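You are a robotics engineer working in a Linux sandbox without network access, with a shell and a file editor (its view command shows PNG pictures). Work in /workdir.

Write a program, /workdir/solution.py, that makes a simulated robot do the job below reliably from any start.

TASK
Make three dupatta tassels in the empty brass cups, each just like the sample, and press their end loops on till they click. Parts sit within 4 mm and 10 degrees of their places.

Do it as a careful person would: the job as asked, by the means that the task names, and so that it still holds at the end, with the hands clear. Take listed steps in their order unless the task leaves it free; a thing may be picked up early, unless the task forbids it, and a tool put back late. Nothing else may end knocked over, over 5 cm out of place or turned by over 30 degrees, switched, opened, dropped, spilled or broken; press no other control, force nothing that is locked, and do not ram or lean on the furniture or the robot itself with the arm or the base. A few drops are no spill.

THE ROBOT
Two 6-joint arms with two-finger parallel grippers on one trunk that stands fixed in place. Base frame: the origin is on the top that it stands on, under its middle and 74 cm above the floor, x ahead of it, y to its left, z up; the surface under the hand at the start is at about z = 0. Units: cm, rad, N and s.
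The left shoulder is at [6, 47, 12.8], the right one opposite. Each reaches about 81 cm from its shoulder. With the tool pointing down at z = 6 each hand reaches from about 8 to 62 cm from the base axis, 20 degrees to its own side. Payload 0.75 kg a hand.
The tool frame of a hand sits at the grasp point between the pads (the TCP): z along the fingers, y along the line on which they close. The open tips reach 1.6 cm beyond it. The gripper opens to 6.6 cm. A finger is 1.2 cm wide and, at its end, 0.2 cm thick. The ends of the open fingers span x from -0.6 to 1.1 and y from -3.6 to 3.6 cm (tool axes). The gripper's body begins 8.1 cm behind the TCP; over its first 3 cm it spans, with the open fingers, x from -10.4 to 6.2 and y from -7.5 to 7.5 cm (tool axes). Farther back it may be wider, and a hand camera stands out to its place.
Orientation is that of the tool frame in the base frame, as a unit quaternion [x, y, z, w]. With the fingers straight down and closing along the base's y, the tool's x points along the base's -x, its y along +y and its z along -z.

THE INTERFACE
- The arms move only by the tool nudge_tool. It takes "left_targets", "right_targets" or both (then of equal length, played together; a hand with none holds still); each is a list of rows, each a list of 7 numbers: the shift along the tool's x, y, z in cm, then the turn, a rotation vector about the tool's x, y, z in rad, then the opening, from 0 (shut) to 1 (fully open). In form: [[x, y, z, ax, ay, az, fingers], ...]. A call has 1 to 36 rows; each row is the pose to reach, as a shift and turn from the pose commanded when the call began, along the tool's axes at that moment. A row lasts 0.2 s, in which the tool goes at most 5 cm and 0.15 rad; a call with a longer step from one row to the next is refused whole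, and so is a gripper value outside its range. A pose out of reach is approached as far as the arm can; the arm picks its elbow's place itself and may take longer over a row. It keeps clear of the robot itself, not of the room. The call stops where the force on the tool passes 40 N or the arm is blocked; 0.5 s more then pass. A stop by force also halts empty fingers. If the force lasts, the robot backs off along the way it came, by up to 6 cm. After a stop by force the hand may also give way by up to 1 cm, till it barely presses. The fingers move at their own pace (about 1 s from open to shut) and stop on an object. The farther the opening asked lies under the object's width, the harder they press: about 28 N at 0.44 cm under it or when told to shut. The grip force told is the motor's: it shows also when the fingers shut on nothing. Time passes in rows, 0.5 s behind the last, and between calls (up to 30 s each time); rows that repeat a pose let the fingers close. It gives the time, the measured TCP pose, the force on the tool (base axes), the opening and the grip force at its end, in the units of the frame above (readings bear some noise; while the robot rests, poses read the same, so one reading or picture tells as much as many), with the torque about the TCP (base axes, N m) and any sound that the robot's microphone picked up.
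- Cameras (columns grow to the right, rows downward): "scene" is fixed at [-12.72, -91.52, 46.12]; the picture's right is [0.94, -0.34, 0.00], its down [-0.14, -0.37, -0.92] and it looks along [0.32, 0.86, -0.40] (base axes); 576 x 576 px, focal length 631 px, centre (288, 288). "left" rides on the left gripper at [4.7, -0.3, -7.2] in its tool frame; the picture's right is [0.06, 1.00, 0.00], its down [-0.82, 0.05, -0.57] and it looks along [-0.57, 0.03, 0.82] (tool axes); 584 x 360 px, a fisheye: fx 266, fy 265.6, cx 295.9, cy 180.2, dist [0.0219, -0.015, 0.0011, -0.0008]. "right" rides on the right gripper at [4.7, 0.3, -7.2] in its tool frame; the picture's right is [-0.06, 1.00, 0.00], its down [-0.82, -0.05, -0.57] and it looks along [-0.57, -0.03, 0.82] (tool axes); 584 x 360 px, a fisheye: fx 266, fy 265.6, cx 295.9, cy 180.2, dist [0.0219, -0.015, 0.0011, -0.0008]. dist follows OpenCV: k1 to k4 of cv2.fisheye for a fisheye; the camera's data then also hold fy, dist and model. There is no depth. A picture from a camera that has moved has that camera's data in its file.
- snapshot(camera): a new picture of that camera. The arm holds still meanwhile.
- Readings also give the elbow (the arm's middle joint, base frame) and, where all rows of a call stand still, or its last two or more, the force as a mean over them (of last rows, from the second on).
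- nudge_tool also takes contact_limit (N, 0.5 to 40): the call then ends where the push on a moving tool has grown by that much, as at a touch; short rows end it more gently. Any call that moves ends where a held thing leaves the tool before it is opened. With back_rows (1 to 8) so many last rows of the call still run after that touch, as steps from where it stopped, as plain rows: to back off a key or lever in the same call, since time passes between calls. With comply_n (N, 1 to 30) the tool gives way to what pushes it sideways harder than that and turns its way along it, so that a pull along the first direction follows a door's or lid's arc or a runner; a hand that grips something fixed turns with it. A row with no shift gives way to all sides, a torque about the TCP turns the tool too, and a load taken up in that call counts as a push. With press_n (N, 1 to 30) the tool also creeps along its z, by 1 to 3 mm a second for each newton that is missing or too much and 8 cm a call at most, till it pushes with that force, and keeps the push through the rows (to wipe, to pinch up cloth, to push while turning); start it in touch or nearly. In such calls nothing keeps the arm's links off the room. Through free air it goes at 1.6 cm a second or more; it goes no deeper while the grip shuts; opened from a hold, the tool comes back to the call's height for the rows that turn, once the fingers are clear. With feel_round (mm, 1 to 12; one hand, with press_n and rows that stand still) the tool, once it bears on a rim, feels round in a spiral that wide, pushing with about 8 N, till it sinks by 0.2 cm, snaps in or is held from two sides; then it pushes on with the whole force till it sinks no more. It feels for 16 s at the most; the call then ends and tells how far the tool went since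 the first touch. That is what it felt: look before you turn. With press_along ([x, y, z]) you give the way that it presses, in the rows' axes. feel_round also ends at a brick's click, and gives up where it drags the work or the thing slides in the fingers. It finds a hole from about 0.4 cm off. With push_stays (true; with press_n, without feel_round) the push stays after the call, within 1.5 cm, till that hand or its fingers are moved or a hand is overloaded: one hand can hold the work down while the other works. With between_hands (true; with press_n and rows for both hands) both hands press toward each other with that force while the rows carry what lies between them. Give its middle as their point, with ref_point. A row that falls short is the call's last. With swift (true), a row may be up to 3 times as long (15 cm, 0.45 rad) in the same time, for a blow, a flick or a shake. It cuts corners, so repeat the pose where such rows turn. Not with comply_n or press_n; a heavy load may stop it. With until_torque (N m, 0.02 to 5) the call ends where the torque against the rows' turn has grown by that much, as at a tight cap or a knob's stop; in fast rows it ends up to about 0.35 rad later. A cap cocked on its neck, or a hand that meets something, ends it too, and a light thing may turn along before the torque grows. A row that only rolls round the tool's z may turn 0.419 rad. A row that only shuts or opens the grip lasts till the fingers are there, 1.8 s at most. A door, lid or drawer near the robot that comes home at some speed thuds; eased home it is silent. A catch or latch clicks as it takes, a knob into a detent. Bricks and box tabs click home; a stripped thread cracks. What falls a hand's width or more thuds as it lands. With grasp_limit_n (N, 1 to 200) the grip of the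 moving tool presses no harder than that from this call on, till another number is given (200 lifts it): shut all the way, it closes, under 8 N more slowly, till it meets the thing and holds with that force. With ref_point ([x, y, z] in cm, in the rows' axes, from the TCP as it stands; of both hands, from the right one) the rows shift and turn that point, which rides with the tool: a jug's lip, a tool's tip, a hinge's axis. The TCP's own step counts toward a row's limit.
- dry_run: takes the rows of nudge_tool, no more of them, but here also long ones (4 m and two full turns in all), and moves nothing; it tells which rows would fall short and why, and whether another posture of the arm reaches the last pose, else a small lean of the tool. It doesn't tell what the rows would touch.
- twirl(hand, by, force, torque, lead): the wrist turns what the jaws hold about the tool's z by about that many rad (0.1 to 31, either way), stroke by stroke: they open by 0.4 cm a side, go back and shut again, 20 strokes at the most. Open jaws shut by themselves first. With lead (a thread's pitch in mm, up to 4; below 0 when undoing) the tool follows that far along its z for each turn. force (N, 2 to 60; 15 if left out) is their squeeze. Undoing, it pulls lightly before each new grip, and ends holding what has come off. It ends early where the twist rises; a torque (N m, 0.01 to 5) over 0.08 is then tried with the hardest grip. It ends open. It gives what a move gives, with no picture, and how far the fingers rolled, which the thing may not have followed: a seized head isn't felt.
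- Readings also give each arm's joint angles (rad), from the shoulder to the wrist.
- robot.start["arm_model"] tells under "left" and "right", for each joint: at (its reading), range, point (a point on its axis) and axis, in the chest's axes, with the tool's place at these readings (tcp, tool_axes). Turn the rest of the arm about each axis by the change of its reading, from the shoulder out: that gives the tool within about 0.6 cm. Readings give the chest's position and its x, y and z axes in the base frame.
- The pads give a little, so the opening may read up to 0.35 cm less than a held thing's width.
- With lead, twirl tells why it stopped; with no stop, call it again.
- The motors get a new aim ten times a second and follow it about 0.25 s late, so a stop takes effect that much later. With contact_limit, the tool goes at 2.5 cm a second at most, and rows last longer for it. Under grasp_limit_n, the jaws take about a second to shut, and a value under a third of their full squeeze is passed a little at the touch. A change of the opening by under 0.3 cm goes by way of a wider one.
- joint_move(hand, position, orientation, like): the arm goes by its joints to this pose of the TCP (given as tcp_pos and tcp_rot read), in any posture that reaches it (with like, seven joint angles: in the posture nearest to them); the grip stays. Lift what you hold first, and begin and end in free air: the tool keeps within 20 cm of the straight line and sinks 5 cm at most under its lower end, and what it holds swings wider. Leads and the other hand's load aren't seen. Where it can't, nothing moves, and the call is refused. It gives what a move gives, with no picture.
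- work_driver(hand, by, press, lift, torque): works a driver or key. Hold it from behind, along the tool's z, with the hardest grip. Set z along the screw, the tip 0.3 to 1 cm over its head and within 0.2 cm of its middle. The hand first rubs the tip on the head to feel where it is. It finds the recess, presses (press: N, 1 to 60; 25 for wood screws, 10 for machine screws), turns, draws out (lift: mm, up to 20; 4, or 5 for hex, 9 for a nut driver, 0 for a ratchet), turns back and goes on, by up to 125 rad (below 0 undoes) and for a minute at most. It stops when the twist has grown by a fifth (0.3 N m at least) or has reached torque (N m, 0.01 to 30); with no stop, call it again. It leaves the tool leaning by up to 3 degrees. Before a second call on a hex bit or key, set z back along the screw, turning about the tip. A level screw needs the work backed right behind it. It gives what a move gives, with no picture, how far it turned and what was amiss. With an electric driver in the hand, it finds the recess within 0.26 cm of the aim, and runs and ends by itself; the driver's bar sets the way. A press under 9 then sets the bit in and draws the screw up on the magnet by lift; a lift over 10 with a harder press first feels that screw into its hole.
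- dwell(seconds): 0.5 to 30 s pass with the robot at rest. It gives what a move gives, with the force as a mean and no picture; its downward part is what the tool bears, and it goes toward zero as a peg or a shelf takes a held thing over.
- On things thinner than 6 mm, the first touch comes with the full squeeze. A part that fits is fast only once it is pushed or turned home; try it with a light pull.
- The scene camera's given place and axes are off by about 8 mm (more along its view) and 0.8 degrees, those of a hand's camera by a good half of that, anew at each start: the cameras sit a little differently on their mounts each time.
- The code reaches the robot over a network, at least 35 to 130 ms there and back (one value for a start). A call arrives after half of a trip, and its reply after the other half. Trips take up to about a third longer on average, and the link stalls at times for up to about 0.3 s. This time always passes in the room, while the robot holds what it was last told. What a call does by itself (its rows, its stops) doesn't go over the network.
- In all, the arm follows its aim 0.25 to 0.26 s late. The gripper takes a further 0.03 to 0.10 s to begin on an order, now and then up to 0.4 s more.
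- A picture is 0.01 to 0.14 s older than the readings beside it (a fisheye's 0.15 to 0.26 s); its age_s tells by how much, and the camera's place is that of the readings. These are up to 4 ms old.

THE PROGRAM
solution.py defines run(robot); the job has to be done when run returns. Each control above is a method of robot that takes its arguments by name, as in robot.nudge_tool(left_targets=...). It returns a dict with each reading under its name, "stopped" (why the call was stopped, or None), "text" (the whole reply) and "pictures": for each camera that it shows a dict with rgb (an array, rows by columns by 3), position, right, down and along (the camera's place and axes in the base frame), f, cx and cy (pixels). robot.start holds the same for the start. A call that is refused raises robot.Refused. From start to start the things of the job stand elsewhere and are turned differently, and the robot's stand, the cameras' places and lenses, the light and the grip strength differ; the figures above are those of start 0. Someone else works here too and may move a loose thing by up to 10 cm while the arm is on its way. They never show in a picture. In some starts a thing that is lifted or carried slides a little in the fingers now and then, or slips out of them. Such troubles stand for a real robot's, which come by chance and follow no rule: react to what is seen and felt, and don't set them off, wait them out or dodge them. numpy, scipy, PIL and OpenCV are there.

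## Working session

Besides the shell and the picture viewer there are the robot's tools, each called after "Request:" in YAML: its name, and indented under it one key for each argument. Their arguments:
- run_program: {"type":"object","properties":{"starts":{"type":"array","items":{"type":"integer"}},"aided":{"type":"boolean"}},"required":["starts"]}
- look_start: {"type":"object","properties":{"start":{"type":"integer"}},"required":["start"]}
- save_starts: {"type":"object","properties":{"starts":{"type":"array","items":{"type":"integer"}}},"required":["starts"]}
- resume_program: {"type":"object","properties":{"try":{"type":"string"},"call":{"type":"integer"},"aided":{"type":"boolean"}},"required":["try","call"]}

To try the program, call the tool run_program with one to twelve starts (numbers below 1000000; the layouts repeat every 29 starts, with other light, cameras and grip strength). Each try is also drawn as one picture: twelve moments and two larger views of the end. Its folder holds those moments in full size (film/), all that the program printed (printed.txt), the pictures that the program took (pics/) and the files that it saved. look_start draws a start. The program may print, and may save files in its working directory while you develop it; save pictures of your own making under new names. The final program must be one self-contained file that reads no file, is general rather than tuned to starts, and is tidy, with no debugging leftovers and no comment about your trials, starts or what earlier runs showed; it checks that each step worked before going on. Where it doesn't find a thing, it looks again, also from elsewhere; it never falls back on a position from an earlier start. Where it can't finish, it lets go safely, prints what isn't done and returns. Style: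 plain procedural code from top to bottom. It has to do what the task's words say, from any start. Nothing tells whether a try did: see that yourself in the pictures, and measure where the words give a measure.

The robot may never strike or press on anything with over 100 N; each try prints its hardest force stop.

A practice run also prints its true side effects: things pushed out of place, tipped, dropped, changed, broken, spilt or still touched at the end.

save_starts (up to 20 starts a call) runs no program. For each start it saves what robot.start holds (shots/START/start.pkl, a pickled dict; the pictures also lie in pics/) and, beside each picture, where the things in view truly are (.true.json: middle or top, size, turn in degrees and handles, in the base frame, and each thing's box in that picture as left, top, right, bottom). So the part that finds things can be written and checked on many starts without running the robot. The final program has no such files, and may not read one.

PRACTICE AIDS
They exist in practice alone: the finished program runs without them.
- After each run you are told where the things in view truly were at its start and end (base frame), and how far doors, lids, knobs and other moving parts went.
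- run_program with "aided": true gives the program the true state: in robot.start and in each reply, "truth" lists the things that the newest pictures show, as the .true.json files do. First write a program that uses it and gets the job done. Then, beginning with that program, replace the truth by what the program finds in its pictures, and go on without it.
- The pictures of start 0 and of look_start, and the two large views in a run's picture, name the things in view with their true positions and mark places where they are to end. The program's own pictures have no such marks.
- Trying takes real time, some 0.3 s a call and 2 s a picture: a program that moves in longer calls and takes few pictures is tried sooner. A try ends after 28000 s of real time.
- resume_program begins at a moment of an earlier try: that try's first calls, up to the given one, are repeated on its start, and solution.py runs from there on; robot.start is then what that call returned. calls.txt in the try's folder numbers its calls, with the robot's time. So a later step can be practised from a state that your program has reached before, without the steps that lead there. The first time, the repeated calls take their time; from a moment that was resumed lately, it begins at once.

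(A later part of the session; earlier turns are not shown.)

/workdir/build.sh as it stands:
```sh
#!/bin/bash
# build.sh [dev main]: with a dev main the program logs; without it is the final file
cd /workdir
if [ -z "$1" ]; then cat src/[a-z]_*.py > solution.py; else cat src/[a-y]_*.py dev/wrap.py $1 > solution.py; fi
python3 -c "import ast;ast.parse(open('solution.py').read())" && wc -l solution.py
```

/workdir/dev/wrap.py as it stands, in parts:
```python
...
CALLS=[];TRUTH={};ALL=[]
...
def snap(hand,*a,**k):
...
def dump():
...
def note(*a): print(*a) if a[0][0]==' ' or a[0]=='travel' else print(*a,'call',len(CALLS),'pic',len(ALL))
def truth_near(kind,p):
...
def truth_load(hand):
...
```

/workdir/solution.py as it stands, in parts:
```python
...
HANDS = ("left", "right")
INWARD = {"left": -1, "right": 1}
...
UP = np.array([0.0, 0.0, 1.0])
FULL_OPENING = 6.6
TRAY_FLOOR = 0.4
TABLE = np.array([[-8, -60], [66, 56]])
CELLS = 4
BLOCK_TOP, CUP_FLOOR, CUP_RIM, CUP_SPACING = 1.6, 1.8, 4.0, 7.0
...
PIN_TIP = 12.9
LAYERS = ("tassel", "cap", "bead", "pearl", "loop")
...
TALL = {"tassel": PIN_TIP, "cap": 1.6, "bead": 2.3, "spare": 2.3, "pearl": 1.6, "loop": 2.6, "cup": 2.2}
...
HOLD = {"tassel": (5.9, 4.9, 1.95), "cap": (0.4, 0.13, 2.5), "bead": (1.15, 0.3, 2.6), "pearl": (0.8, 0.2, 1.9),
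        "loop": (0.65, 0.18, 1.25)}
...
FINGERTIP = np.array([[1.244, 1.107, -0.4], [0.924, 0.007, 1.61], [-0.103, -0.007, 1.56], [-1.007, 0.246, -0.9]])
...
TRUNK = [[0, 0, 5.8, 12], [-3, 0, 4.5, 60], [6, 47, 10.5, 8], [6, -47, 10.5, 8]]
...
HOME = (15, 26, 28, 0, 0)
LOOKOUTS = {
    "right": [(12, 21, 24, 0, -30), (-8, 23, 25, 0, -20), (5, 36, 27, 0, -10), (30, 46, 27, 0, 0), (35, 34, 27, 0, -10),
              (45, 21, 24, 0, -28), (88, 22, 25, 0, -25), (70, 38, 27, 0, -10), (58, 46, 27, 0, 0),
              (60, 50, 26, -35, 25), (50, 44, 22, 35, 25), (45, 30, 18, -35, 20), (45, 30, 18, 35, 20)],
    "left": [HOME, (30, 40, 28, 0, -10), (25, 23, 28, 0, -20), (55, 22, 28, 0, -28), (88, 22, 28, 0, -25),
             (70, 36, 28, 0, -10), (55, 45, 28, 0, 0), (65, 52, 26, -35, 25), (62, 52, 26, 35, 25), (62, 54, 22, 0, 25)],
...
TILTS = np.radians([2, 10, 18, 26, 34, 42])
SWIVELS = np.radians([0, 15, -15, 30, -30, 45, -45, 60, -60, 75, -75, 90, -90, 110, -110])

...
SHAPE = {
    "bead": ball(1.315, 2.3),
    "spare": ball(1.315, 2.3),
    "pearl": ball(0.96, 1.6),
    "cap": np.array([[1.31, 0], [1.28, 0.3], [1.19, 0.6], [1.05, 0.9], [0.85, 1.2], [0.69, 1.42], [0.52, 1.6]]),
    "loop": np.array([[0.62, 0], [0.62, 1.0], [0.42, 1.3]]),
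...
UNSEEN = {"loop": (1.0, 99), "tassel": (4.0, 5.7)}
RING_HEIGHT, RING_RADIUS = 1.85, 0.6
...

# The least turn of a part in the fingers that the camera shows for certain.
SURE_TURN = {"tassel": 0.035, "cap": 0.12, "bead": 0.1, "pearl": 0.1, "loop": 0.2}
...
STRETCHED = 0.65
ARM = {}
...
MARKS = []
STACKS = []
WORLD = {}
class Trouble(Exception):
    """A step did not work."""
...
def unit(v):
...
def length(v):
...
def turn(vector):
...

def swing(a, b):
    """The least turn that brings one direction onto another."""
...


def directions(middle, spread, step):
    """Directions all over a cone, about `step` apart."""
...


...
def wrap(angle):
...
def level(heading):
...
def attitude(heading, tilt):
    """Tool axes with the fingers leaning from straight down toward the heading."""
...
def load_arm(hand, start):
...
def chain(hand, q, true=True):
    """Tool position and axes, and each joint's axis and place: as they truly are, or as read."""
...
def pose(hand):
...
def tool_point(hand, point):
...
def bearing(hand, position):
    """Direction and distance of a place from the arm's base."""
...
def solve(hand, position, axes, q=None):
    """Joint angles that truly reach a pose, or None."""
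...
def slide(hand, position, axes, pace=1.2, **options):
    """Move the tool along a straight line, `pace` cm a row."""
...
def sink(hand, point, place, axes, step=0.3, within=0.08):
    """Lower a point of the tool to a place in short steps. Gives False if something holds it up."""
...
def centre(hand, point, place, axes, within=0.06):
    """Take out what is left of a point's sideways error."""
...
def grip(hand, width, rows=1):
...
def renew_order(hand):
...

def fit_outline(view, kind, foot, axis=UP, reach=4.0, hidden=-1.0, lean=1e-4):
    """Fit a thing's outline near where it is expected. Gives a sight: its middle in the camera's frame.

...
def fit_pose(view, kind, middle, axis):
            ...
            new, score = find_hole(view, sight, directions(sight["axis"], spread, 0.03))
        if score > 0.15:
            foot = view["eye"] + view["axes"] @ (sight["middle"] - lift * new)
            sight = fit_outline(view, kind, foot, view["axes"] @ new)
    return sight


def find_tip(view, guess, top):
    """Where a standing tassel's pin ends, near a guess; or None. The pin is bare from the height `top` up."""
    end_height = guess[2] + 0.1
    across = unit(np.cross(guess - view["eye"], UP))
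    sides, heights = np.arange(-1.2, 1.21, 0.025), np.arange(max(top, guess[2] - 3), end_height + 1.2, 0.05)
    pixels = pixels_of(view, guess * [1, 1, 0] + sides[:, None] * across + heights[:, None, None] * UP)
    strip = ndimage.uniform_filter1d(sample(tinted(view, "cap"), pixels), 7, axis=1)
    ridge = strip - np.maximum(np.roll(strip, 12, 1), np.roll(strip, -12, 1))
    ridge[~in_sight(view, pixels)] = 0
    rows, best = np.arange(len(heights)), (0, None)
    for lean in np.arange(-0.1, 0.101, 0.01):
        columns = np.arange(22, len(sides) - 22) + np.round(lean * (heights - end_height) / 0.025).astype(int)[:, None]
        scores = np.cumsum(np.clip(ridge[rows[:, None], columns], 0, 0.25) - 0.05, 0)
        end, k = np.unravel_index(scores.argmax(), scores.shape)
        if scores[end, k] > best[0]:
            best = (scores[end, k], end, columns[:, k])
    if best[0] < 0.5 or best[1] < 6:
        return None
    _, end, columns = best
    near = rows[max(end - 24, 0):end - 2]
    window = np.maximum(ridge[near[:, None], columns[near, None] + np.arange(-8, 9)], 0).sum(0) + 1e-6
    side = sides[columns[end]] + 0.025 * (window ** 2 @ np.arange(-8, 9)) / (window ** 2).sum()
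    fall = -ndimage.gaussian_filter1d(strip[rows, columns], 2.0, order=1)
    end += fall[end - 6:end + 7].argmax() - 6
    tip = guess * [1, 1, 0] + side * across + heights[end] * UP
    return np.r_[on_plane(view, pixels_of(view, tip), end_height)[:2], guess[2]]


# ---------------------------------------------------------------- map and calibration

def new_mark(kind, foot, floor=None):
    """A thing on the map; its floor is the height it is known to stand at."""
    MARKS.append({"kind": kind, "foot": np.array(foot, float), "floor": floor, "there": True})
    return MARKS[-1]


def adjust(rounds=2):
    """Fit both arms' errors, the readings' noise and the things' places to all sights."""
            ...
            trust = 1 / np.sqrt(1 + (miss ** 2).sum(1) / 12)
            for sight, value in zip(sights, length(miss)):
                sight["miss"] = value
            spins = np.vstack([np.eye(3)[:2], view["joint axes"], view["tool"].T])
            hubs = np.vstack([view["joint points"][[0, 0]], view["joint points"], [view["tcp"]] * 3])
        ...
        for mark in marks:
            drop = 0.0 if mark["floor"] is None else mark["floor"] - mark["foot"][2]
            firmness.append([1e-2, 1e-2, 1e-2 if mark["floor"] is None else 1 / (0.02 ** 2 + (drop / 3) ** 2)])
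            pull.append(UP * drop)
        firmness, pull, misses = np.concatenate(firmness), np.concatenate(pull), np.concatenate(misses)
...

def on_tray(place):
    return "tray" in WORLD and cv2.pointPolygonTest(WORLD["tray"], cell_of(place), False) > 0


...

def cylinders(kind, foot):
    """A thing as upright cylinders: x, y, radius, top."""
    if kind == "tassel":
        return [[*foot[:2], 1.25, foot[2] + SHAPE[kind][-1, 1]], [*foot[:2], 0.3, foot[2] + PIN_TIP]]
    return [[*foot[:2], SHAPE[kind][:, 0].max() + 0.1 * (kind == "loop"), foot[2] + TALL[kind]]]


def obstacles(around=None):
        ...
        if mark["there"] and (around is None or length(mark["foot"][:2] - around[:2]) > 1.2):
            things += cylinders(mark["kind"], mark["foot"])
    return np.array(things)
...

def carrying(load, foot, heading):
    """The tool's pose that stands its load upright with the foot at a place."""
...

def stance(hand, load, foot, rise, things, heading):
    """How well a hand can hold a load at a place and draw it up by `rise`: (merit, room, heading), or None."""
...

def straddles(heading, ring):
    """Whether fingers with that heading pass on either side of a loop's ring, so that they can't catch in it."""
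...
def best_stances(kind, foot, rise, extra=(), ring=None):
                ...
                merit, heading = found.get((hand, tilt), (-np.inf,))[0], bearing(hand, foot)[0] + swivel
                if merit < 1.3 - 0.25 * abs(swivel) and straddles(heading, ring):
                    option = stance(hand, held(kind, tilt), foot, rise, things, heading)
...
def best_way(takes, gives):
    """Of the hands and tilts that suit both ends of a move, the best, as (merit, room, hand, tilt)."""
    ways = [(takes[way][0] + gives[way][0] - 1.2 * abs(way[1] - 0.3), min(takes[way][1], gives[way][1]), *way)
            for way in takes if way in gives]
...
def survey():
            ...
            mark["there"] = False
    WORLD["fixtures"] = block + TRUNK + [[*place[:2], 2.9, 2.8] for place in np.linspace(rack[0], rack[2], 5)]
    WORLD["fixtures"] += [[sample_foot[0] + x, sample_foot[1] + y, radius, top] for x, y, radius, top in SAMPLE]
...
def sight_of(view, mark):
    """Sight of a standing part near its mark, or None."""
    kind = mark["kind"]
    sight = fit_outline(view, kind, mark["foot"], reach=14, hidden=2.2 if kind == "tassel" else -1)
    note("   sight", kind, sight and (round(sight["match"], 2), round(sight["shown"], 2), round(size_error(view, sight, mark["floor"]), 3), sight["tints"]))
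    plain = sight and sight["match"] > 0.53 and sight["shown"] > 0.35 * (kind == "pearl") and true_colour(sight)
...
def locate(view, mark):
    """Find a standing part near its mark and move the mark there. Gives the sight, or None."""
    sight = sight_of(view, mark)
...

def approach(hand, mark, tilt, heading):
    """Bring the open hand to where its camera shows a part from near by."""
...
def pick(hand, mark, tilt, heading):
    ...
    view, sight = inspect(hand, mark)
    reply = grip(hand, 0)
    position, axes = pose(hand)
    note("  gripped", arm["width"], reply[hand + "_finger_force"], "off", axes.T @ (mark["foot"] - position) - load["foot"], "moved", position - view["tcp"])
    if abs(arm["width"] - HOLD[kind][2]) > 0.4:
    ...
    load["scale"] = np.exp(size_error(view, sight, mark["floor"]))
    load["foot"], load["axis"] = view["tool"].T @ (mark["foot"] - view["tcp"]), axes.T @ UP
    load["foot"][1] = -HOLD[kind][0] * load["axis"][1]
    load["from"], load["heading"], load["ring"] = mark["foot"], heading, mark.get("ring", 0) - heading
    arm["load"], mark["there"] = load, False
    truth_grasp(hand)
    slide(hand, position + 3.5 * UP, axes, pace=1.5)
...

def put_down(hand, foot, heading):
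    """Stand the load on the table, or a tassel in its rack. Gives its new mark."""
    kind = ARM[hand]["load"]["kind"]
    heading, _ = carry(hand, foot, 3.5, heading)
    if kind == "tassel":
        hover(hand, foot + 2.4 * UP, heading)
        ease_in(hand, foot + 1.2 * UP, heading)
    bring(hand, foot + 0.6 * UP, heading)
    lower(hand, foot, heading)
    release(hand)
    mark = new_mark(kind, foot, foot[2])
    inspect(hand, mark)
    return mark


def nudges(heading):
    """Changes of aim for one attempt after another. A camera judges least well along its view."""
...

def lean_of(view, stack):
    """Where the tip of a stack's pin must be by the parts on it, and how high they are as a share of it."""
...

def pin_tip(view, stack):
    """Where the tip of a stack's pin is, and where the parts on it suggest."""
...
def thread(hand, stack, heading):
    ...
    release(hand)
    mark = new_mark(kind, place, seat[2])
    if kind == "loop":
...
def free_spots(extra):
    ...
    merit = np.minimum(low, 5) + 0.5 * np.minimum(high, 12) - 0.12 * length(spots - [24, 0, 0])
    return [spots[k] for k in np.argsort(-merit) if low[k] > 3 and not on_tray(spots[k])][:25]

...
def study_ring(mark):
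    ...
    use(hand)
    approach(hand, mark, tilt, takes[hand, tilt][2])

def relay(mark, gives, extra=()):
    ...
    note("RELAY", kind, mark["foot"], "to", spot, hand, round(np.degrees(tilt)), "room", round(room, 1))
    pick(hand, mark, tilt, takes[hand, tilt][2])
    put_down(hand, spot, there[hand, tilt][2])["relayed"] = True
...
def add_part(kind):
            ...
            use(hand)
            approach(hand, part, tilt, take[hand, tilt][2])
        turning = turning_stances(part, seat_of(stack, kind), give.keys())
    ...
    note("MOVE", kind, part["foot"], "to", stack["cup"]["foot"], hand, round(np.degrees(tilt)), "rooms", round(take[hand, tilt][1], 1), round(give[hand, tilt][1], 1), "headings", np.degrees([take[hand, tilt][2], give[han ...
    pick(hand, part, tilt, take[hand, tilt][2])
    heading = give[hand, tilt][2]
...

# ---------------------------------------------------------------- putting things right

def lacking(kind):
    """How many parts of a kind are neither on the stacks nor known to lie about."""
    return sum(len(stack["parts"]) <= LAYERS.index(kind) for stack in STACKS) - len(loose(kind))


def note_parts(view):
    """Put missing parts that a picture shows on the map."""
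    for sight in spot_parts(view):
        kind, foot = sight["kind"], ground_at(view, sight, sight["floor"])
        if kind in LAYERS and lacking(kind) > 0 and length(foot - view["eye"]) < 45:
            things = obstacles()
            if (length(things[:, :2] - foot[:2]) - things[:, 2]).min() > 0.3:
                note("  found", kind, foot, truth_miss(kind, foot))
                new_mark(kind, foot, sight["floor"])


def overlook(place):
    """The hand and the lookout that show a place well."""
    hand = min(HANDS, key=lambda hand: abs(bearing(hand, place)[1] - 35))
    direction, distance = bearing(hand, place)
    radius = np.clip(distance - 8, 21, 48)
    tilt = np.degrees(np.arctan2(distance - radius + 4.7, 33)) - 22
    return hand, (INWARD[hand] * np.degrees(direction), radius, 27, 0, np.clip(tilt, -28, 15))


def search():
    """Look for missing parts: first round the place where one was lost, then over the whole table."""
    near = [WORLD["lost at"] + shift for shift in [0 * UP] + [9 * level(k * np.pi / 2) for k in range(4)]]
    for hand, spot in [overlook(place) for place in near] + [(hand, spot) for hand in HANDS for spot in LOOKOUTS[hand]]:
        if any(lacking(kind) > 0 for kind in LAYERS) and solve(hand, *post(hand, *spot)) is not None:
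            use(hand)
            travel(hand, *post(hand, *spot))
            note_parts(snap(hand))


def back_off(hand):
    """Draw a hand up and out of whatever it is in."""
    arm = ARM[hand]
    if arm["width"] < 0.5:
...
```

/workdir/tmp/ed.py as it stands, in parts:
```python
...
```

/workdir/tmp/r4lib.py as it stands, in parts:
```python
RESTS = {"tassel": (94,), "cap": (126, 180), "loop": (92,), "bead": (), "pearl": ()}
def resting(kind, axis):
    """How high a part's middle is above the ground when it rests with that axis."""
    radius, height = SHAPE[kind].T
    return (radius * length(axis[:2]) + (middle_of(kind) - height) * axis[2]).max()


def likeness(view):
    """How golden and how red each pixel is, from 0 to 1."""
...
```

View /workdir/tmp/a.png

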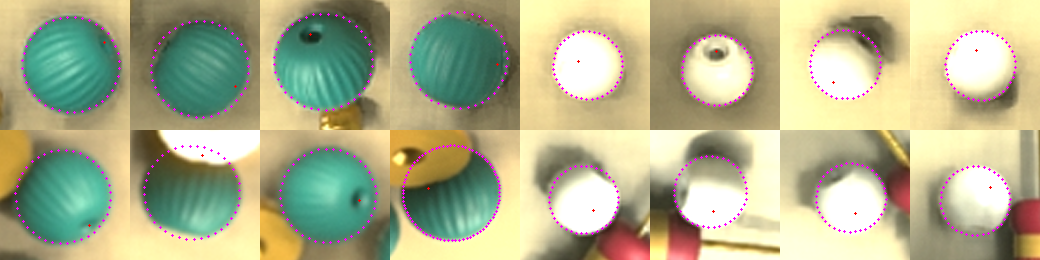

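```bash
cd /workdir; cp -r src tmp/src_v4; cat > tmp/e3.py <<'E'
from ed import *
sub(H,'''SWIVELS =''','''STEEP_TILTS = np.radians([-40, -28, -15, 0, 15, 30, 43, 54])
SWIVELS =''')
sub(H,'''# The least turn''','''# Besides upright, the leans in degrees at which a part can come to rest. Beads rest any way round.
RESTS = {"tassel": (94,), "cap": (126, 180), "loop": (92,)}

# The least turn''')
between(H,'def swing(','def directions','''def swing(a, b, most=np.pi):
    """The least turn that brings one direction onto another, or as near as `most` allows."""
    normal = np.cross(a, b) + [1e-9, 0, 0]
    return turn(unit(normal) * min(np.arctan2(length(normal), a @ b), most))


''')
# ---- vision
sub(V,'''def fit_outline(''','''def resting(kind, axis):
    """How high a part's middle is above the ground when it rests with that axis."""
    radius, height = SHAPE[kind].T
    return (radius * length(axis[:2]) + (middle_of(kind) - height) * axis[2]).max()


def fit_outline(''')
between(V,'''        if score > 0.15:
            foot =''','def find_tip','''        foot = view["eye"] + view["axes"] @ (sight["middle"] - lift * new)
        turned = score > 0.15 and fit_outline(view, kind, foot, view["axes"] @ new)
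        if turned and turned["match"] > sight["match"] - (0.02 if kind == "loop" else 0.15):
            sight = turned
    return sight


def likeness(view):
    """How golden and how red each pixel is, from 0 to 1."""
    red, blue, _ = tints(cv2.GaussianBlur(colours(view), (0, 0), 0.7))
    return np.clip((-blue - 0.1) / 0.25, 0, 1) * (red < 0.45), np.clip((red - 0.2) / 0.3, 0, 1)


def fit_colour(view, images, kind, middle, axis, reach):
    """How well a tassel or brass part in some pose covers its colour within `reach` cm, and at which pixel."""
    gold, body = images[0], images[kind == "tassel"]
    foot, scale = middle - middle_of(kind) * axis, view["lens"]["f"] / length(middle - view["eye"])
    points, edge, normals = silhouette(view["lens"], SHAPE[kind], local(view, foot), axis @ view["axes"])
    height, skipped = (points - local(view, foot)) @ (axis @ view["axes"]), UNSEEN.get(kind, (99, 99))
    keep = (height < skipped[0] + 0.1) | (height > skipped[1])
    edge, margin = edge[keep], normals[keep] * (0.8 + 0.06 * scale)
    shifts = np.mgrid[-12:13, -12:13].reshape(2, -1).T[:, None] * scale * reach / 12
    score = (sample(body, edge - margin + shifts) - sample(body, edge + margin + shifts)).mean(1)
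    if kind == "tassel":
        neck_and_pin = pixels_of(view, foot + np.r_[4.6, 4.9, 5.2, 7:12][:, None] * axis)
        score = 0.75 * score + 0.25 * sample(gold, neck_and_pin + shifts).mean(1)
    if kind == "loop":
        angle = np.linspace(-2, 2, 11)[:, None]
        rings = [foot + (RING_HEIGHT + RING_RADIUS * np.cos(angle)) * axis
                 + RING_RADIUS * np.sin(angle) * (swing(UP, axis) @ level(k * np.pi / 6)) for k in range(6)]
        score = 0.65 * score + 0.35 * np.max([sample(gold, pixels_of(view, ring) + shifts).mean(1) for ring in rings], 0)
    return score.max(), pixels_of(view, middle) + shifts[score.argmax(), 0]


def fit_rest(views, kind, place, floor, reach):
    """Of the ways a tassel or brass part can rest near a place, the one that suits the views: score, middle, axis."""
    images, options = [likeness(view) for view in views], []
    axes = [UP] + [turn(level(heading) * np.radians(lean)) @ UP for lean in RESTS[kind]
                   for heading in np.radians(np.arange(0, 360 if lean < 180 else 1, 7.5))]
    for axis in axes:
        middle = np.r_[place[:2], floor + resting(kind, axis)]
        fits = [fit_colour(view, image, kind, middle, axis, reach) for view, image in zip(views, images)]
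        places = [on_plane(view, pixel, middle[2]) for view, (_, pixel) in zip(views, fits)]
        options.append((np.mean([score for score, _ in fits]), np.median(places, 0), axis))
    return max(options, key=lambda option: option[0])


''')
# ---- map
between(M,'def new_mark','def adjust','''def new_mark(kind, foot, floor):
    """A thing on the map; its floor is the height it stands at.

    Of a part that lies, both tell where it would stand if it were turned upright about its middle."""
    MARKS.append({"kind": kind, "foot": np.array(foot, float), "floor": floor, "axis": UP, "there": True})
    return MARKS[-1]


def foot_of(mark):
    """Where the lower end of a part is, however it lies."""
    return mark["foot"] + middle_of(mark["kind"]) * (UP - mark["axis"])


''')
sub(M,'''            drop = 0.0 if mark["floor"] is None else mark["floor"] - mark["foot"][2]
            firmness.append([1e-2, 1e-2, 1e-2 if mark["floor"] is None else 1 / (0.02 ** 2 + (drop / 3) ** 2)])
''','''            drop = mark["floor"] - mark["foot"][2]
            firmness.append([1e-2, 1e-2, 1 / (0.02 ** 2 + (drop / 3) ** 2)])
''')
sub(M,'''            for sight, value in zip(sights, length(miss)):
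                sight["miss"] = value
''','')
between(M,'def on_tray',None,'''def floor_at(place):
    """The height of what a part would rest on at a place: the cups' block, the tray or the table."""
    if min(length(place[:2] - [x, y]) - radius for x, y, radius, top in WORLD["block"] if top == BLOCK_TOP) < -0.5:
        return BLOCK_TOP
    return TRAY_FLOOR * ("tray" in WORLD and cv2.pointPolygonTest(WORLD["tray"], cell_of(place), False) > 0)


''')
# ---- plan
sub(P,'''def cylinders(kind, foot):
    """A thing as upright cylinders: x, y, radius, top."""
    if kind == "tassel":
''','''def cylinders(kind, foot, axis=UP):
    """A thing as upright cylinders: x, y, radius, top."""
    if kind == "tassel" and axis[2] < 0.9:
        return [[*(foot + along * axis)[:2], 1.3, foot[2] + 4.6] for along in (-2.2, 0, 2.2)]
    if kind == "tassel":
''')
sub(P,'cylinders(mark["kind"], mark["foot"])','cylinders(mark["kind"], mark["foot"], mark["axis"])')
sub(P,'''def carrying(''','''def held_lying(mark, heading, tilt):
    """How a part that lies sits in the fingers, whose tips stay clear of the ground."""
    kind, height = mark["kind"], HOLD[mark["kind"]][0]
    axis = attitude(heading, tilt).T @ mark["axis"]
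    depth = min(resting(kind, mark["axis"]) + (height - middle_of(kind)) * mark["axis"][2] - 0.22, 0.9)
    z = max(z + ((x - 0.4) * np.sin(tilt) - depth) / np.cos(tilt) for x, _, z in FINGERTIP[1:3])
    return {"kind": kind, "tilt": tilt, "foot": np.array([0.4, 0, z]) - height * axis, "axis": axis}


def carrying(''')
between(P,'def stance(','def straddles','''def rate_pose(hand, kind, position, axes, rise, things):
    """How well a hand can work at a pose, rise from it and draw back: (merit, room), or None."""
    ends, q, elbow = [position + rise * UP, stand_off(position, axes)[0]], None, STRETCHED
    for place in ends + [position]:
        q = solve(hand, place, axes, q)
        if q is None or q[2] < 0.45 or q[4] < 0.3:
            return None
        elbow = min(elbow, q[2])
    poses = [(position + t * (end - position), axes) for end in ends for t in (0, 0.12, 0.25, 0.5, 0.75, 1)]
    room = clearance(poses, opening(kind), things).min()
    return min(room, 1.2) + 0.05 * min(room, 3) - 3 * (STRETCHED - elbow), room


def stance(hand, load, foot, rise, things, heading):
    """How well a hand can hold a load upright at a place: (merit, room, heading), or None."""
    swivel = wrap(heading - bearing(hand, foot)[0])
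    rating = abs(swivel) < 2 and rate_pose(hand, load["kind"], *carrying(load, foot, heading), rise, things)
    return (rating[0] - 0.25 * abs(swivel - WORLD["habit"][1]), rating[1], heading) if rating else None


''')
sub(P,'merit < 1.3 - 0.25 * abs(swivel) and','merit < 1.3 - 0.25 * abs(swivel - WORLD["habit"][1]) and')
sub(P,'abs(way[1] - 0.3)','abs(way[1] - WORLD["habit"][0])')
sub(H,'''STEEP_TILTS =''','''# The tilt and swivel that the hand likes best, and those it tries after a setback.
HABITS = ((0.3, 0.0), (0.3, 0.0), (0.5, 0.55), (0.15, -0.55))
STEEP_TILTS =''')
# ---- hands
sub(G,'''    sight = fit_outline(view, kind, mark["foot"], reach=14, hidden=2.2 if kind == "tassel" else -1)
''','''    sight = fit_outline(view, kind, foot_of(mark), mark["axis"], reach=14, hidden=2.2 if kind == "tassel" else -1)
''')
sub(G,'Sight of a standing part','Sight of a part');sub(G,'Find a standing part','Find a part')
between(G,'def approach(','    reply = grip(hand, 0)','''def approach(hand, mark, load, heading):
    """Bring the open hand to where its camera shows a part from near by."""
    axes = attitude(heading, load["tilt"])
    ARM[hand]["grip"] = opening(mark["kind"]) / FULL_OPENING
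    travel(hand, *stand_off(foot_of(mark) - axes @ load["foot"], axes))
    view, sight = inspect(hand, mark)
    if mark["kind"] == "loop" and "ring" not in mark:
        mark["ring"] = ring_heading(view, sight)


def pick(hand, mark, load, heading):
    """Take a part so that it sits in the fingers as `load` tells, and lift it."""
    arm, kind, axes = ARM[hand], mark["kind"], attitude(heading, load["tilt"])
    approach(hand, mark, load, heading)
    slide(hand, foot_of(mark) - axes @ load["foot"] + min(TALL[kind], 2.3) * UP, axes, pace=2.0)
    view, sight = inspect(hand, mark)
    if kind == "loop" and mark["axis"] is UP:
        planned, mark["ring"] = mark["ring"], ring_heading(view, sight)
        note("  ring", np.degrees([planned, mark["ring"]]), truth_near(kind, mark["foot"]))
        if abs(np.sin(mark["ring"] - planned)) > 0.3:
            raise Trouble("a loop's ring stands otherwise than it seemed")
    slide(hand, foot_of(mark) - axes @ load["foot"] + 0.5 * UP, axes, settle=1)
    sink(hand, load["foot"], foot_of(mark), axes, within=0.1)
    centre(hand, load["foot"], foot_of(mark), axes, within=0.15)
    view, sight = inspect(hand, mark)
''')
sub(G,'mark["axis"] is UP','mark["axis"][2] == 1')
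sub(G,'axes.T @ (mark["foot"] - position) - load["foot"]','axes.T @ (foot_of(mark) - position) - load["foot"]')
sub(G,'view["tool"].T @ (mark["foot"] - view["tcp"]), axes.T @ UP','view["tool"].T @ (foot_of(mark) - view["tcp"]), axes.T @ mark["axis"]')
sub(G,'''    load["from"], load["heading"], load["ring"] = mark["foot"], heading, mark.get("ring", 0) - heading
    arm["load"], mark["there"] = load, False
''','''    load["ring"] = mark.get("ring", 0) - heading
    arm["load"], mark["there"], WORLD["taken"] = load, False, mark
''')
between(G,'def put_down(','def nudges','''def put_down(hand, foot, heading):
    """Stand the load on the table. Gives its new mark."""
    kind = ARM[hand]["load"]["kind"]
    heading, _ = carry(hand, foot, 3.5, heading)
    bring(hand, foot + 0.6 * UP, heading)
    lower(hand, foot, heading)
    release(hand)
    mark = new_mark(kind, foot, foot[2])
    inspect(hand, mark)
    return mark


''')
between(G,'def lean_of(','def pin_tip','''def locate_on_pin(view, mark):
    """Like locate, for a part on a pin that may have swayed."""
    for shift in [0 * UP] + [0.6 * level(k * np.pi / 3) for k in range(6)]:
        moved = {**mark, "foot": mark["foot"] + shift}
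        if locate(view, moved):
            mark["foot"] = moved["foot"]
            return True
    return False


def lean_of(view, stack):
    """Where the tip of a stack's pin must be by the parts on it, and how high they are as a share of it."""
    foot, mark = stack["cup"]["foot"], stack["parts"][:3][-1]
    share = (mark["floor"] + middle_of(mark["kind"]) * (1.4 if mark["kind"] == "tassel" else 1) - CUP_FLOOR) / PIN_TIP
    if not locate_on_pin(view, mark):
        return None, 0.0
    return np.r_[(foot + (mark["foot"] - foot) / share)[:2], CUP_FLOOR + PIN_TIP], share


''')
between(G,'''    mark = new_mark(kind, place, seat[2])''',None,'''    mark, view = new_mark(kind, place, seat[2]), snap(hand)
    if kind == "loop": note("  ring", np.degrees(WORLD["row"]), truth_near(kind, place))
    if not locate_on_pin(view, mark) and kind != "loop":
        mark["there"], WORLD["lost at"] = False, place
        raise Trouble(f"the {kind} is not to be seen on its pin")
    stack["parts"].append(mark)


''')
# ---- job
sub(J,'not on_tray(spots[k])','not floor_at(spots[k])')
sub(J,'''    approach(hand, mark, tilt, takes[hand, tilt][2])''','''    approach(hand, mark, held("loop", tilt), takes[hand, tilt][2])''')
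sub(J,'''    pick(hand, mark, tilt, takes''','''    pick(hand, mark, held(kind, tilt), takes''')
sub(J,'''approach(hand, part, tilt, take''','''approach(hand, part, held(kind, tilt), take''')
sub(J,'''    pick(hand, part, tilt, take''','''    pick(hand, part, held(kind, tilt), take''')
between(J,'# ---------------------------------------------------------------- putting',None,'')
open('/workdir/src/i_mend.py','w').write('''# ---------------------------------------------------------------- putting things right

def lacking(kind):
    """How many parts of a kind are neither on the stacks nor known to lie about."""
    return sum(len(stack["parts"]) <= LAYERS.index(kind) for stack in STACKS) - len(loose(kind))


def viewpoints(mark):
    """Hands and their poses that show a part from near by, each from another side."""
    things = obstacles()
    for hand in sorted(HANDS, key=lambda hand: abs(bearing(hand, mark["foot"])[1] - 38)):
        for swivel in (0, 1.0, -1.0, 1.9, -1.9):
            for tilt in (0.4, 0.15, 0.65):
                heading = bearing(hand, mark["foot"])[0] + swivel
                spot = stand_off(*carrying(held(mark["kind"], tilt), mark["foot"], heading))
                q = solve(hand, *spot)
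                if q is not None and q[2] > 0.55 and clearance([spot], FULL_OPENING, things)[0] > 1.2:
                    yield hand, spot
                    break


def near_views(mark, most):
    """Pictures of a part from one side after another."""
    for _, (hand, spot) in zip(range(most), viewpoints(mark)):
        use(hand)
        travel(hand, *spot)
        yield snap(hand)


def lie_of_bead(mark):
    """The middle and axis of a bead, or None. If its hole never shows, it is where it would show least."""
    kind, rays_, sights = mark["kind"], [], []
    for view in near_views(mark, 7):
        sight = sight_of(view, mark)
        if not sight and not sights and rays_:
            break
        rays_.append(unit(mark["foot"] - view["eye"]))
        if sight:
            axis, score = find_hole(view, sight, directions(-unit(sight["middle"]), 1.3, 0.03))
            note("  hole", round(score, 2), view["axes"] @ axis)
            sights.append((score if sight["match"] > 0.7 else 0, view["axes"] @ axis, view, sight))
            if sights[-1][0] > 0.3:
                break
    if not sights:
        return None
    score, axis, view, sight = max(sights, key=lambda item: max(item[0], 0.3) + 0.01 * item[3]["match"])
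    if score <= 0.3:
        axes = directions(UP, 1.6, 0.1)
        axis = axes[abs(axes @ np.transpose(rays_)).max(1).argmin()]
    axis = UP if abs(axis[2]) > 0.95 else axis
    height = mark["floor"] + resting(kind, axis)
    return on_plane(view, project(view["lens"], sight["middle"]), height), axis


def lie_of_other(mark, floor):
    """The middle and axis of a tassel or a brass part, or None."""
    kind, views = mark["kind"], list(near_views(mark, 3))
    if not views:
        return None
    middle = fit_rest(views, kind, mark["foot"], floor, 1.5)[1]
    score, middle, axis = fit_rest(views, kind, middle, floor, 0.5)
    note("  rest", round(score, 2), len(views))
    return (middle, axis) if score > {"tassel": 0.33, "cap": 0.62, "loop": 0.6}[kind] else None


def examine(kind, middle, axis, floor):
    """Look closely at what may be a part, and put it on the map if it is one."""
    mark = new_mark(kind, middle - middle_of(kind) * UP, floor)
    mark["axis"] = axis
    try:
        lie = lie_of_other(mark, floor) if kind in RESTS else lie_of_bead(mark)
    finally:
        mark["there"] = False
    note("EXAMINED", kind, middle, lie, truth_near(kind, middle))
    if lie:
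        mark["foot"], mark["axis"] = lie[0] - middle_of(kind) * UP, lie[1]
        mark["floor"], mark["there"] = mark["foot"][2], True
    return bool(lie)


def accounted_for(view, place):
    """Whether what the camera sees toward a place is something on the map."""
    things, cell = obstacles(), np.clip(cell_of(place)[::-1], 0, (TABLE[1] - TABLE[0]) * CELLS - 1)
    things = things[things[:, 3] > BLOCK_TOP]
    ray = place + np.arange(0, 24, 0.4)[:, None] * unit(view["eye"] - place)
    inside = (length(ray[:, None, :2] - things[:, :2]) < things[:, 2]) & (ray[:, 2:] < things[:, 3])
    return inside.any() or min(WORLD["clutter"][top][cell[0], cell[1]] for top in (2.8, 9.5)) == 0


def candidates(view, kind):
    """What in a picture may be a stray part of a kind, the likeliest first, as (middle, axis, floor)."""
    found = []
    if kind in RESTS:
        for place, width in blobs(view, likeness(view)[kind == "tassel"] > 0.5, 1.0):
            if 0.3 < width / (3.6 if kind == "tassel" else 2 * SHAPE[kind][0, 0]) < 1.8 and not accounted_for(view, place):
                floor = floor_at(place)
                found.append((*fit_rest([view], kind, place, floor, 3 if kind == "tassel" else 1), floor))
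    else:
        for sight in spot_parts(view):
            place = ground_at(view, sight, sight["floor"]) + sight["lift"] * UP
            if sight["kind"] == kind and not accounted_for(view, place):
                found.append((sight["match"], place, UP, floor_at(place)))
    note("  candidates", kind, [(round(float(item[0]), 2), item[1]) for item in found])
    return [item[1:] for item in sorted(found, key=lambda item: -item[0]) if item[0] > 0.33]


def review(stack):
    """Look whether a stack's next part has come down on it. A loop then still has to be pressed on."""
    kind = LAYERS[len(stack["parts"])]
    gives, seat = gives_of(stack, kind), seat_of(stack, kind) + 0.3 * UP * (kind == "loop")
    _, _, hand, tilt = best_way(gives, gives)
    use(hand)
    travel(hand, *stand_off(*carrying(held(kind, tilt), seat, gives[hand, tilt][2])))
    view, mark = snap(hand), new_mark(kind, seat, seat[2])
    mark["there"] = locate_on_pin(view, mark)
    note("REVIEWED", kind, mark["there"])
    if mark["there"] and kind != "loop":
        stack["parts"].append(mark)


def overlook(place):
    """The hand and the lookout that show a place well."""
    hand = min(HANDS, key=lambda hand: abs(bearing(hand, place)[1] - 35))
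    direction, distance = bearing(hand, place)
    radius = np.clip(distance - 8, 21, 46)
    tilt = np.degrees(np.arctan2(distance - radius + 4.7, 33)) - 22
    return hand, (INWARD[hand] * np.degrees(direction), radius, 27, 0, np.clip(tilt, -28, 15))


def search(kind):
    """Look for missing parts: on the stack or at the spot where one was lost, round there, then everywhere."""
    lost, taken, tried = WORLD["lost at"], WORLD.get("taken"), []
    for stack in STACKS:
        if len(stack["parts"]) == LAYERS.index(kind) and length((stack["cup"]["foot"] - lost)[:2]) < 4:
            review(stack)
    if lacking(kind) > 0 and taken and taken["kind"] == kind == "tassel" and length((taken["foot"] - lost)[:2]) < 4:
        examine(kind, taken["foot"] + middle_of(kind) * UP, UP, taken["floor"])
    near = [overlook(lost + shift) for shift in [0 * UP] + [10 * level(k * np.pi / 2) for k in range(4)]]
    for hand, spot in near + [(hand, spot) for hand in HANDS for spot in LOOKOUTS[hand]]:
        if lacking(kind) > 0 and solve(hand, *post(hand, *spot)) is not None:
            use(hand)
            travel(hand, *post(hand, *spot))
            for middle, axis, floor in candidates(snap(hand), kind):
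                if lacking(kind) > 0 and all(length((middle - place)[:2]) > 1.5 for place in tried):
                    tried.append(middle)
                    examine(kind, middle, axis, floor)


def lean_left(load, tilt):
    """How far a load still leans when the hand has that tilt. A bead may stand on either end."""
    upward = (attitude(0, tilt) @ load["axis"])[2]
    return np.arccos(np.clip(upward if load["kind"] in RESTS else abs(upward), -1, 1))


def set_aside(hand):
    """Set the load down at an open place, as nearly upright as the hand can hold it, and see how it stays."""
    load, options = ARM[hand]["load"], []
    kind, lift = load["kind"], middle_of(load["kind"])
    for spot in sorted(free_spots(()), key=lambda spot: abs(bearing(hand, spot)[1] - 40)):
        things = nearby(spot)
        for tilt in sorted(STEEP_TILTS, key=lambda tilt: lean_left(load, tilt))[:3]:
            for swivel in np.arange(-5, 7) * np.pi / 6:
                axes = attitude(bearing(hand, spot)[0] + swivel, tilt)
                top = load["axis"] * (1 if kind in RESTS else np.sign(axes[2] @ load["axis"]))
                axes = swing(axes @ top, UP, 0.1) @ axes
                middle = spot + resting(kind, axes @ top) * UP
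                rating = rate_pose(hand, kind, middle - axes @ (load["foot"] + lift * load["axis"]), axes, 3.5, things)
                if rating and rating[1] > 0.3:
                    lean = np.arccos(min((axes @ top)[2], 1))
                    options.append((rating[0] - 4 * lean - 0.2 * abs(swivel), middle, axes, lean))
        if len(options) > 25:
            break
    if not options:
        raise Trouble(f"there is no open place for the {kind}")
    _, middle, axes, lean = max(options, key=lambda option: option[0])
    note("ASIDE", kind, middle, hand, "lean", round(np.degrees(lean)), "fingers", axes[:, 2])
    travel(hand, middle + 3.5 * UP - axes @ (load["foot"] + lift * load["axis"]), axes)
    check_load(hand, snap(hand))
    point = load["foot"] + lift * load["axis"]
    slide(hand, middle + 0.7 * UP - axes @ point, axes)
    sink(hand, point, middle, axes)
    note("  down", tool_point(hand, point) - middle, truth_load(hand))
    WORLD["lost at"] = middle
    release(hand)
    examine(kind, np.r_[middle[:2], lift], UP, 0.0)


def stand_up(mark):
    """Take a part that has fallen over with the hand leaning so that it can turn the part upright."""
    kind, things, options = mark["kind"], nearby(mark["foot"]), []
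    for heading in np.arctan2(mark["axis"][1], mark["axis"][0]) + np.arange(24) * np.pi / 12:
        for tilt in STEEP_TILTS:
            load, axes = held_lying(mark, heading, tilt), attitude(heading, tilt)
            lean = min(lean_left(load, end) for end in np.linspace(-0.6, 1.0, 17))
            for hand in HANDS if abs(load["axis"][1]) < 0.3 or kind not in RESTS else ():
                rating = rate_pose(hand, kind, foot_of(mark) - axes @ load["foot"], axes, 3.5, things)
                if rating and rating[1] > -0.2:
                    swivel = abs(wrap(heading - bearing(hand, mark["foot"])[0]))
                    merit = min(3 * rating[1], rating[0]) - 2.5 * max(lean, 0.15) - 2 * abs(load["axis"][1])
                    options.append((merit - 0.15 * swivel - 0.3 * abs(tilt), hand, load, heading, lean, rating[1]))
    if not options:
        raise Trouble(f"a {kind} lies where no hand can get at it")
    _, hand, load, heading, lean, room = max(options, key=lambda option: option[0])
    note("STAND UP", kind, mark["foot"], mark["axis"], hand, "tilt", round(np.degrees(load["tilt"])), "heading", round(np.degrees(heading)), "lean", round(np.degrees(lean)), "room", round(room, 1))
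    use(hand)
    pick(hand, mark, load, heading)
    if kind == "tassel":
        for goal in raised(hand, ARM[hand]["q"], 9):
            slide(hand, *chain(hand, goal)[:2])
    set_aside(hand)


def back_off(hand):
    """Draw a hand up and out of whatever it is in."""
    arm = ARM[hand]
    if arm["load"] and arm["width"] < 0.5:
        arm["load"], WORLD["lost at"] = None, pose(hand)[0]
    if not arm["load"]:
        grip(hand, max(arm["width"], 3.2))
    height = pose(hand)[0][2]
    for goal in raised(hand, arm["q"], min(height + (8 if arm["load"] else 5), 24)):
        slide(hand, *chain(hand, goal)[:2])
    renew_order(hand)


def free_hands():
    """After a step that failed: draw the hands back and set down what they hold."""
    for hand in HANDS:
        if ARM[hand]["load"] or length(pose(hand)[0] - post(hand, *HOME)[0]) > 3:
            back_off(hand)
        if ARM[hand]["load"]:
            set_aside(hand)
        ARM[hand]["grip"] = 1.0


def next_step(kind):
    """Do what is most pressing: find what is missing, stand up what has fallen, or add a part."""
    fallen = [mark for mark in loose(kind) if mark["axis"][2] < 1]
    if fallen:
        stand_up(fallen[0])
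    elif lacking(kind) > 0 and (kind not in WORLD["searched"] or not loose(kind)):
        search(kind)
        if lacking(kind) > 0:
            WORLD["searched"].add(kind)
            raise Trouble(f"a {kind} is nowhere to be seen")
    else:
        add_part(kind)


def work():
    """Build the stacks layer by layer, and put right what goes wrong on the way."""
    for kind in LAYERS:
        setbacks, shaken, steps = 0, False, 0
        while any(len(stack["parts"]) == LAYERS.index(kind) for stack in STACKS) and setbacks < DEV_SETBACKS and steps < 25:
            WORLD["habit"], steps = HABITS[setbacks % len(HABITS)], steps + 1
            checkpoint(shaken)
            try:
                if shaken:
                    free_hands()
                    shaken = False
                elif not any(stack["parts"] for stack in STACKS) and not WORLD.get("cleared"):
                    for other in LAYERS:
                        if lacking(other) > 0:
                            search(other)
                    clear_the_cups()
                    WORLD["cleared"] = True
                else:
                    next_step(kind)
            except Trouble as trouble:
                setbacks, shaken = setbacks + 1, True
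                note("TROUBLE", trouble, WORLD["time"])
        if shaken:
            free_hands()


''')
sub(F,'''    WORLD["fixtures"] = block + TRUNK''','''    WORLD["block"], WORLD["habit"], WORLD["searched"] = block, HABITS[0], set()
    WORLD["fixtures"] = block + TRUNK''')
E
cd tmp; python3 e3.py; cd ..; cat >> dev/wrap.py <<'E'
def checkpoint(shaken=False):
    pickle.dump(dict(ARM=ARM,MARKS=MARKS,STACKS=STACKS,shaken=shaken,WORLD={k:v for k,v in WORLD.items() if k not in('robot','colours','finger gap','shown','masked','clutter')}),open(f'ck{len(CALLS)}.pkl','wb'))
    import os
    if not os.path.exists('clutter.pkl'): pickle.dump(WORLD['clutter'],open('clutter.pkl','wb'))
def restore(run,call):
    S=pickle.load(open(f'/workdir/runs/{run}/ck{call}.pkl','rb'))
    ARM.update(S['ARM']);MARKS[:]=S['MARKS'];STACKS[:]=S['STACKS'];WORLD.update(S['WORLD']);WORLD['clutter']=pickle.load(open(f'/workdir/runs/{run}/clutter.pkl','rb'))
    if S['shaken']: free_hands()
E
cat > dev/m2.py <<'E'
DEV_SETBACKS=5
def main(robot):
    WORLD['robot']=robot
    for h in HANDS: load_arm(h,robot.start)
    survey()
    print([(m['kind'],m.get('count'),m['foot']) for m in MARKS if m['there']])
    work()
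    for h in HANDS: travel(h,*post(h,*HOME))
    print('DONE',[len(s['parts']) for s in STACKS])
E
cat > dev/e6.py <<'E'
DEV_SETBACKS=5
def main(robot):
    WORLD['robot']=robot;rng=np.random.default_rng(int(robot.start['right_tcp_pos'][0]*100)%1000+1)
    for h in HANDS: load_arm(h,robot.start)
    survey()
    for kind in ('tassel','loop','cap','bead','pearl'):
      try:
        takes=[(m,takes_of(m)) for m in loose(kind)];m,take=max(takes,key=lambda a:best_way(a[1],a[1])[0])
        _,_,hand,tilt=best_way(take,take);use(hand);pick(hand,m,held(kind,tilt),take[hand,tilt][2])
        L=ARM[hand]['load'];spots=free_spots(())
        for k in range(200):
            spot=spots[rng.integers(len(spots))];z=rng.uniform(8,13);hd=bearing(hand,spot)[0]+rng.uniform(-1.2,1.2);t=tilt+rng.uniform(.8,1.0)*rng.choice([-1,1])
            p=(spot+z*UP,attitude(hd,t));q=solve(hand,*p)
            if q is not None and q[2]>.7 and q[4]>.3 and clearance([p],3,obstacles())[0]>3 and length(spot[:2])>20: break
        travel(hand,*p);grip(hand,opening(kind));grip(hand,opening(kind),8);ARM[hand]['width']=0
        note('DROP',kind,spot,round(z,1))
      except Trouble as e: note('TROUBLE',e)
      shaken=True
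      for k in range(8):
        checkpoint(shaken)
        try:
            if shaken: free_hands();shaken=False
            elif lacking(kind)>0 or any(m['axis'][2]<1 for m in loose(kind)):
                if kind in WORLD['searched'] and lacking(kind)>0: break
                next_step(kind)
            else: note('MENDED',kind,WORLD['time']);break
        except Trouble as e: note('TROUBLE',e);shaken=True
E
./build.sh dev/e6.py; python3 -m pyflakes solution.py 2>/dev/null | head
```

```text
2111 solution.py
```

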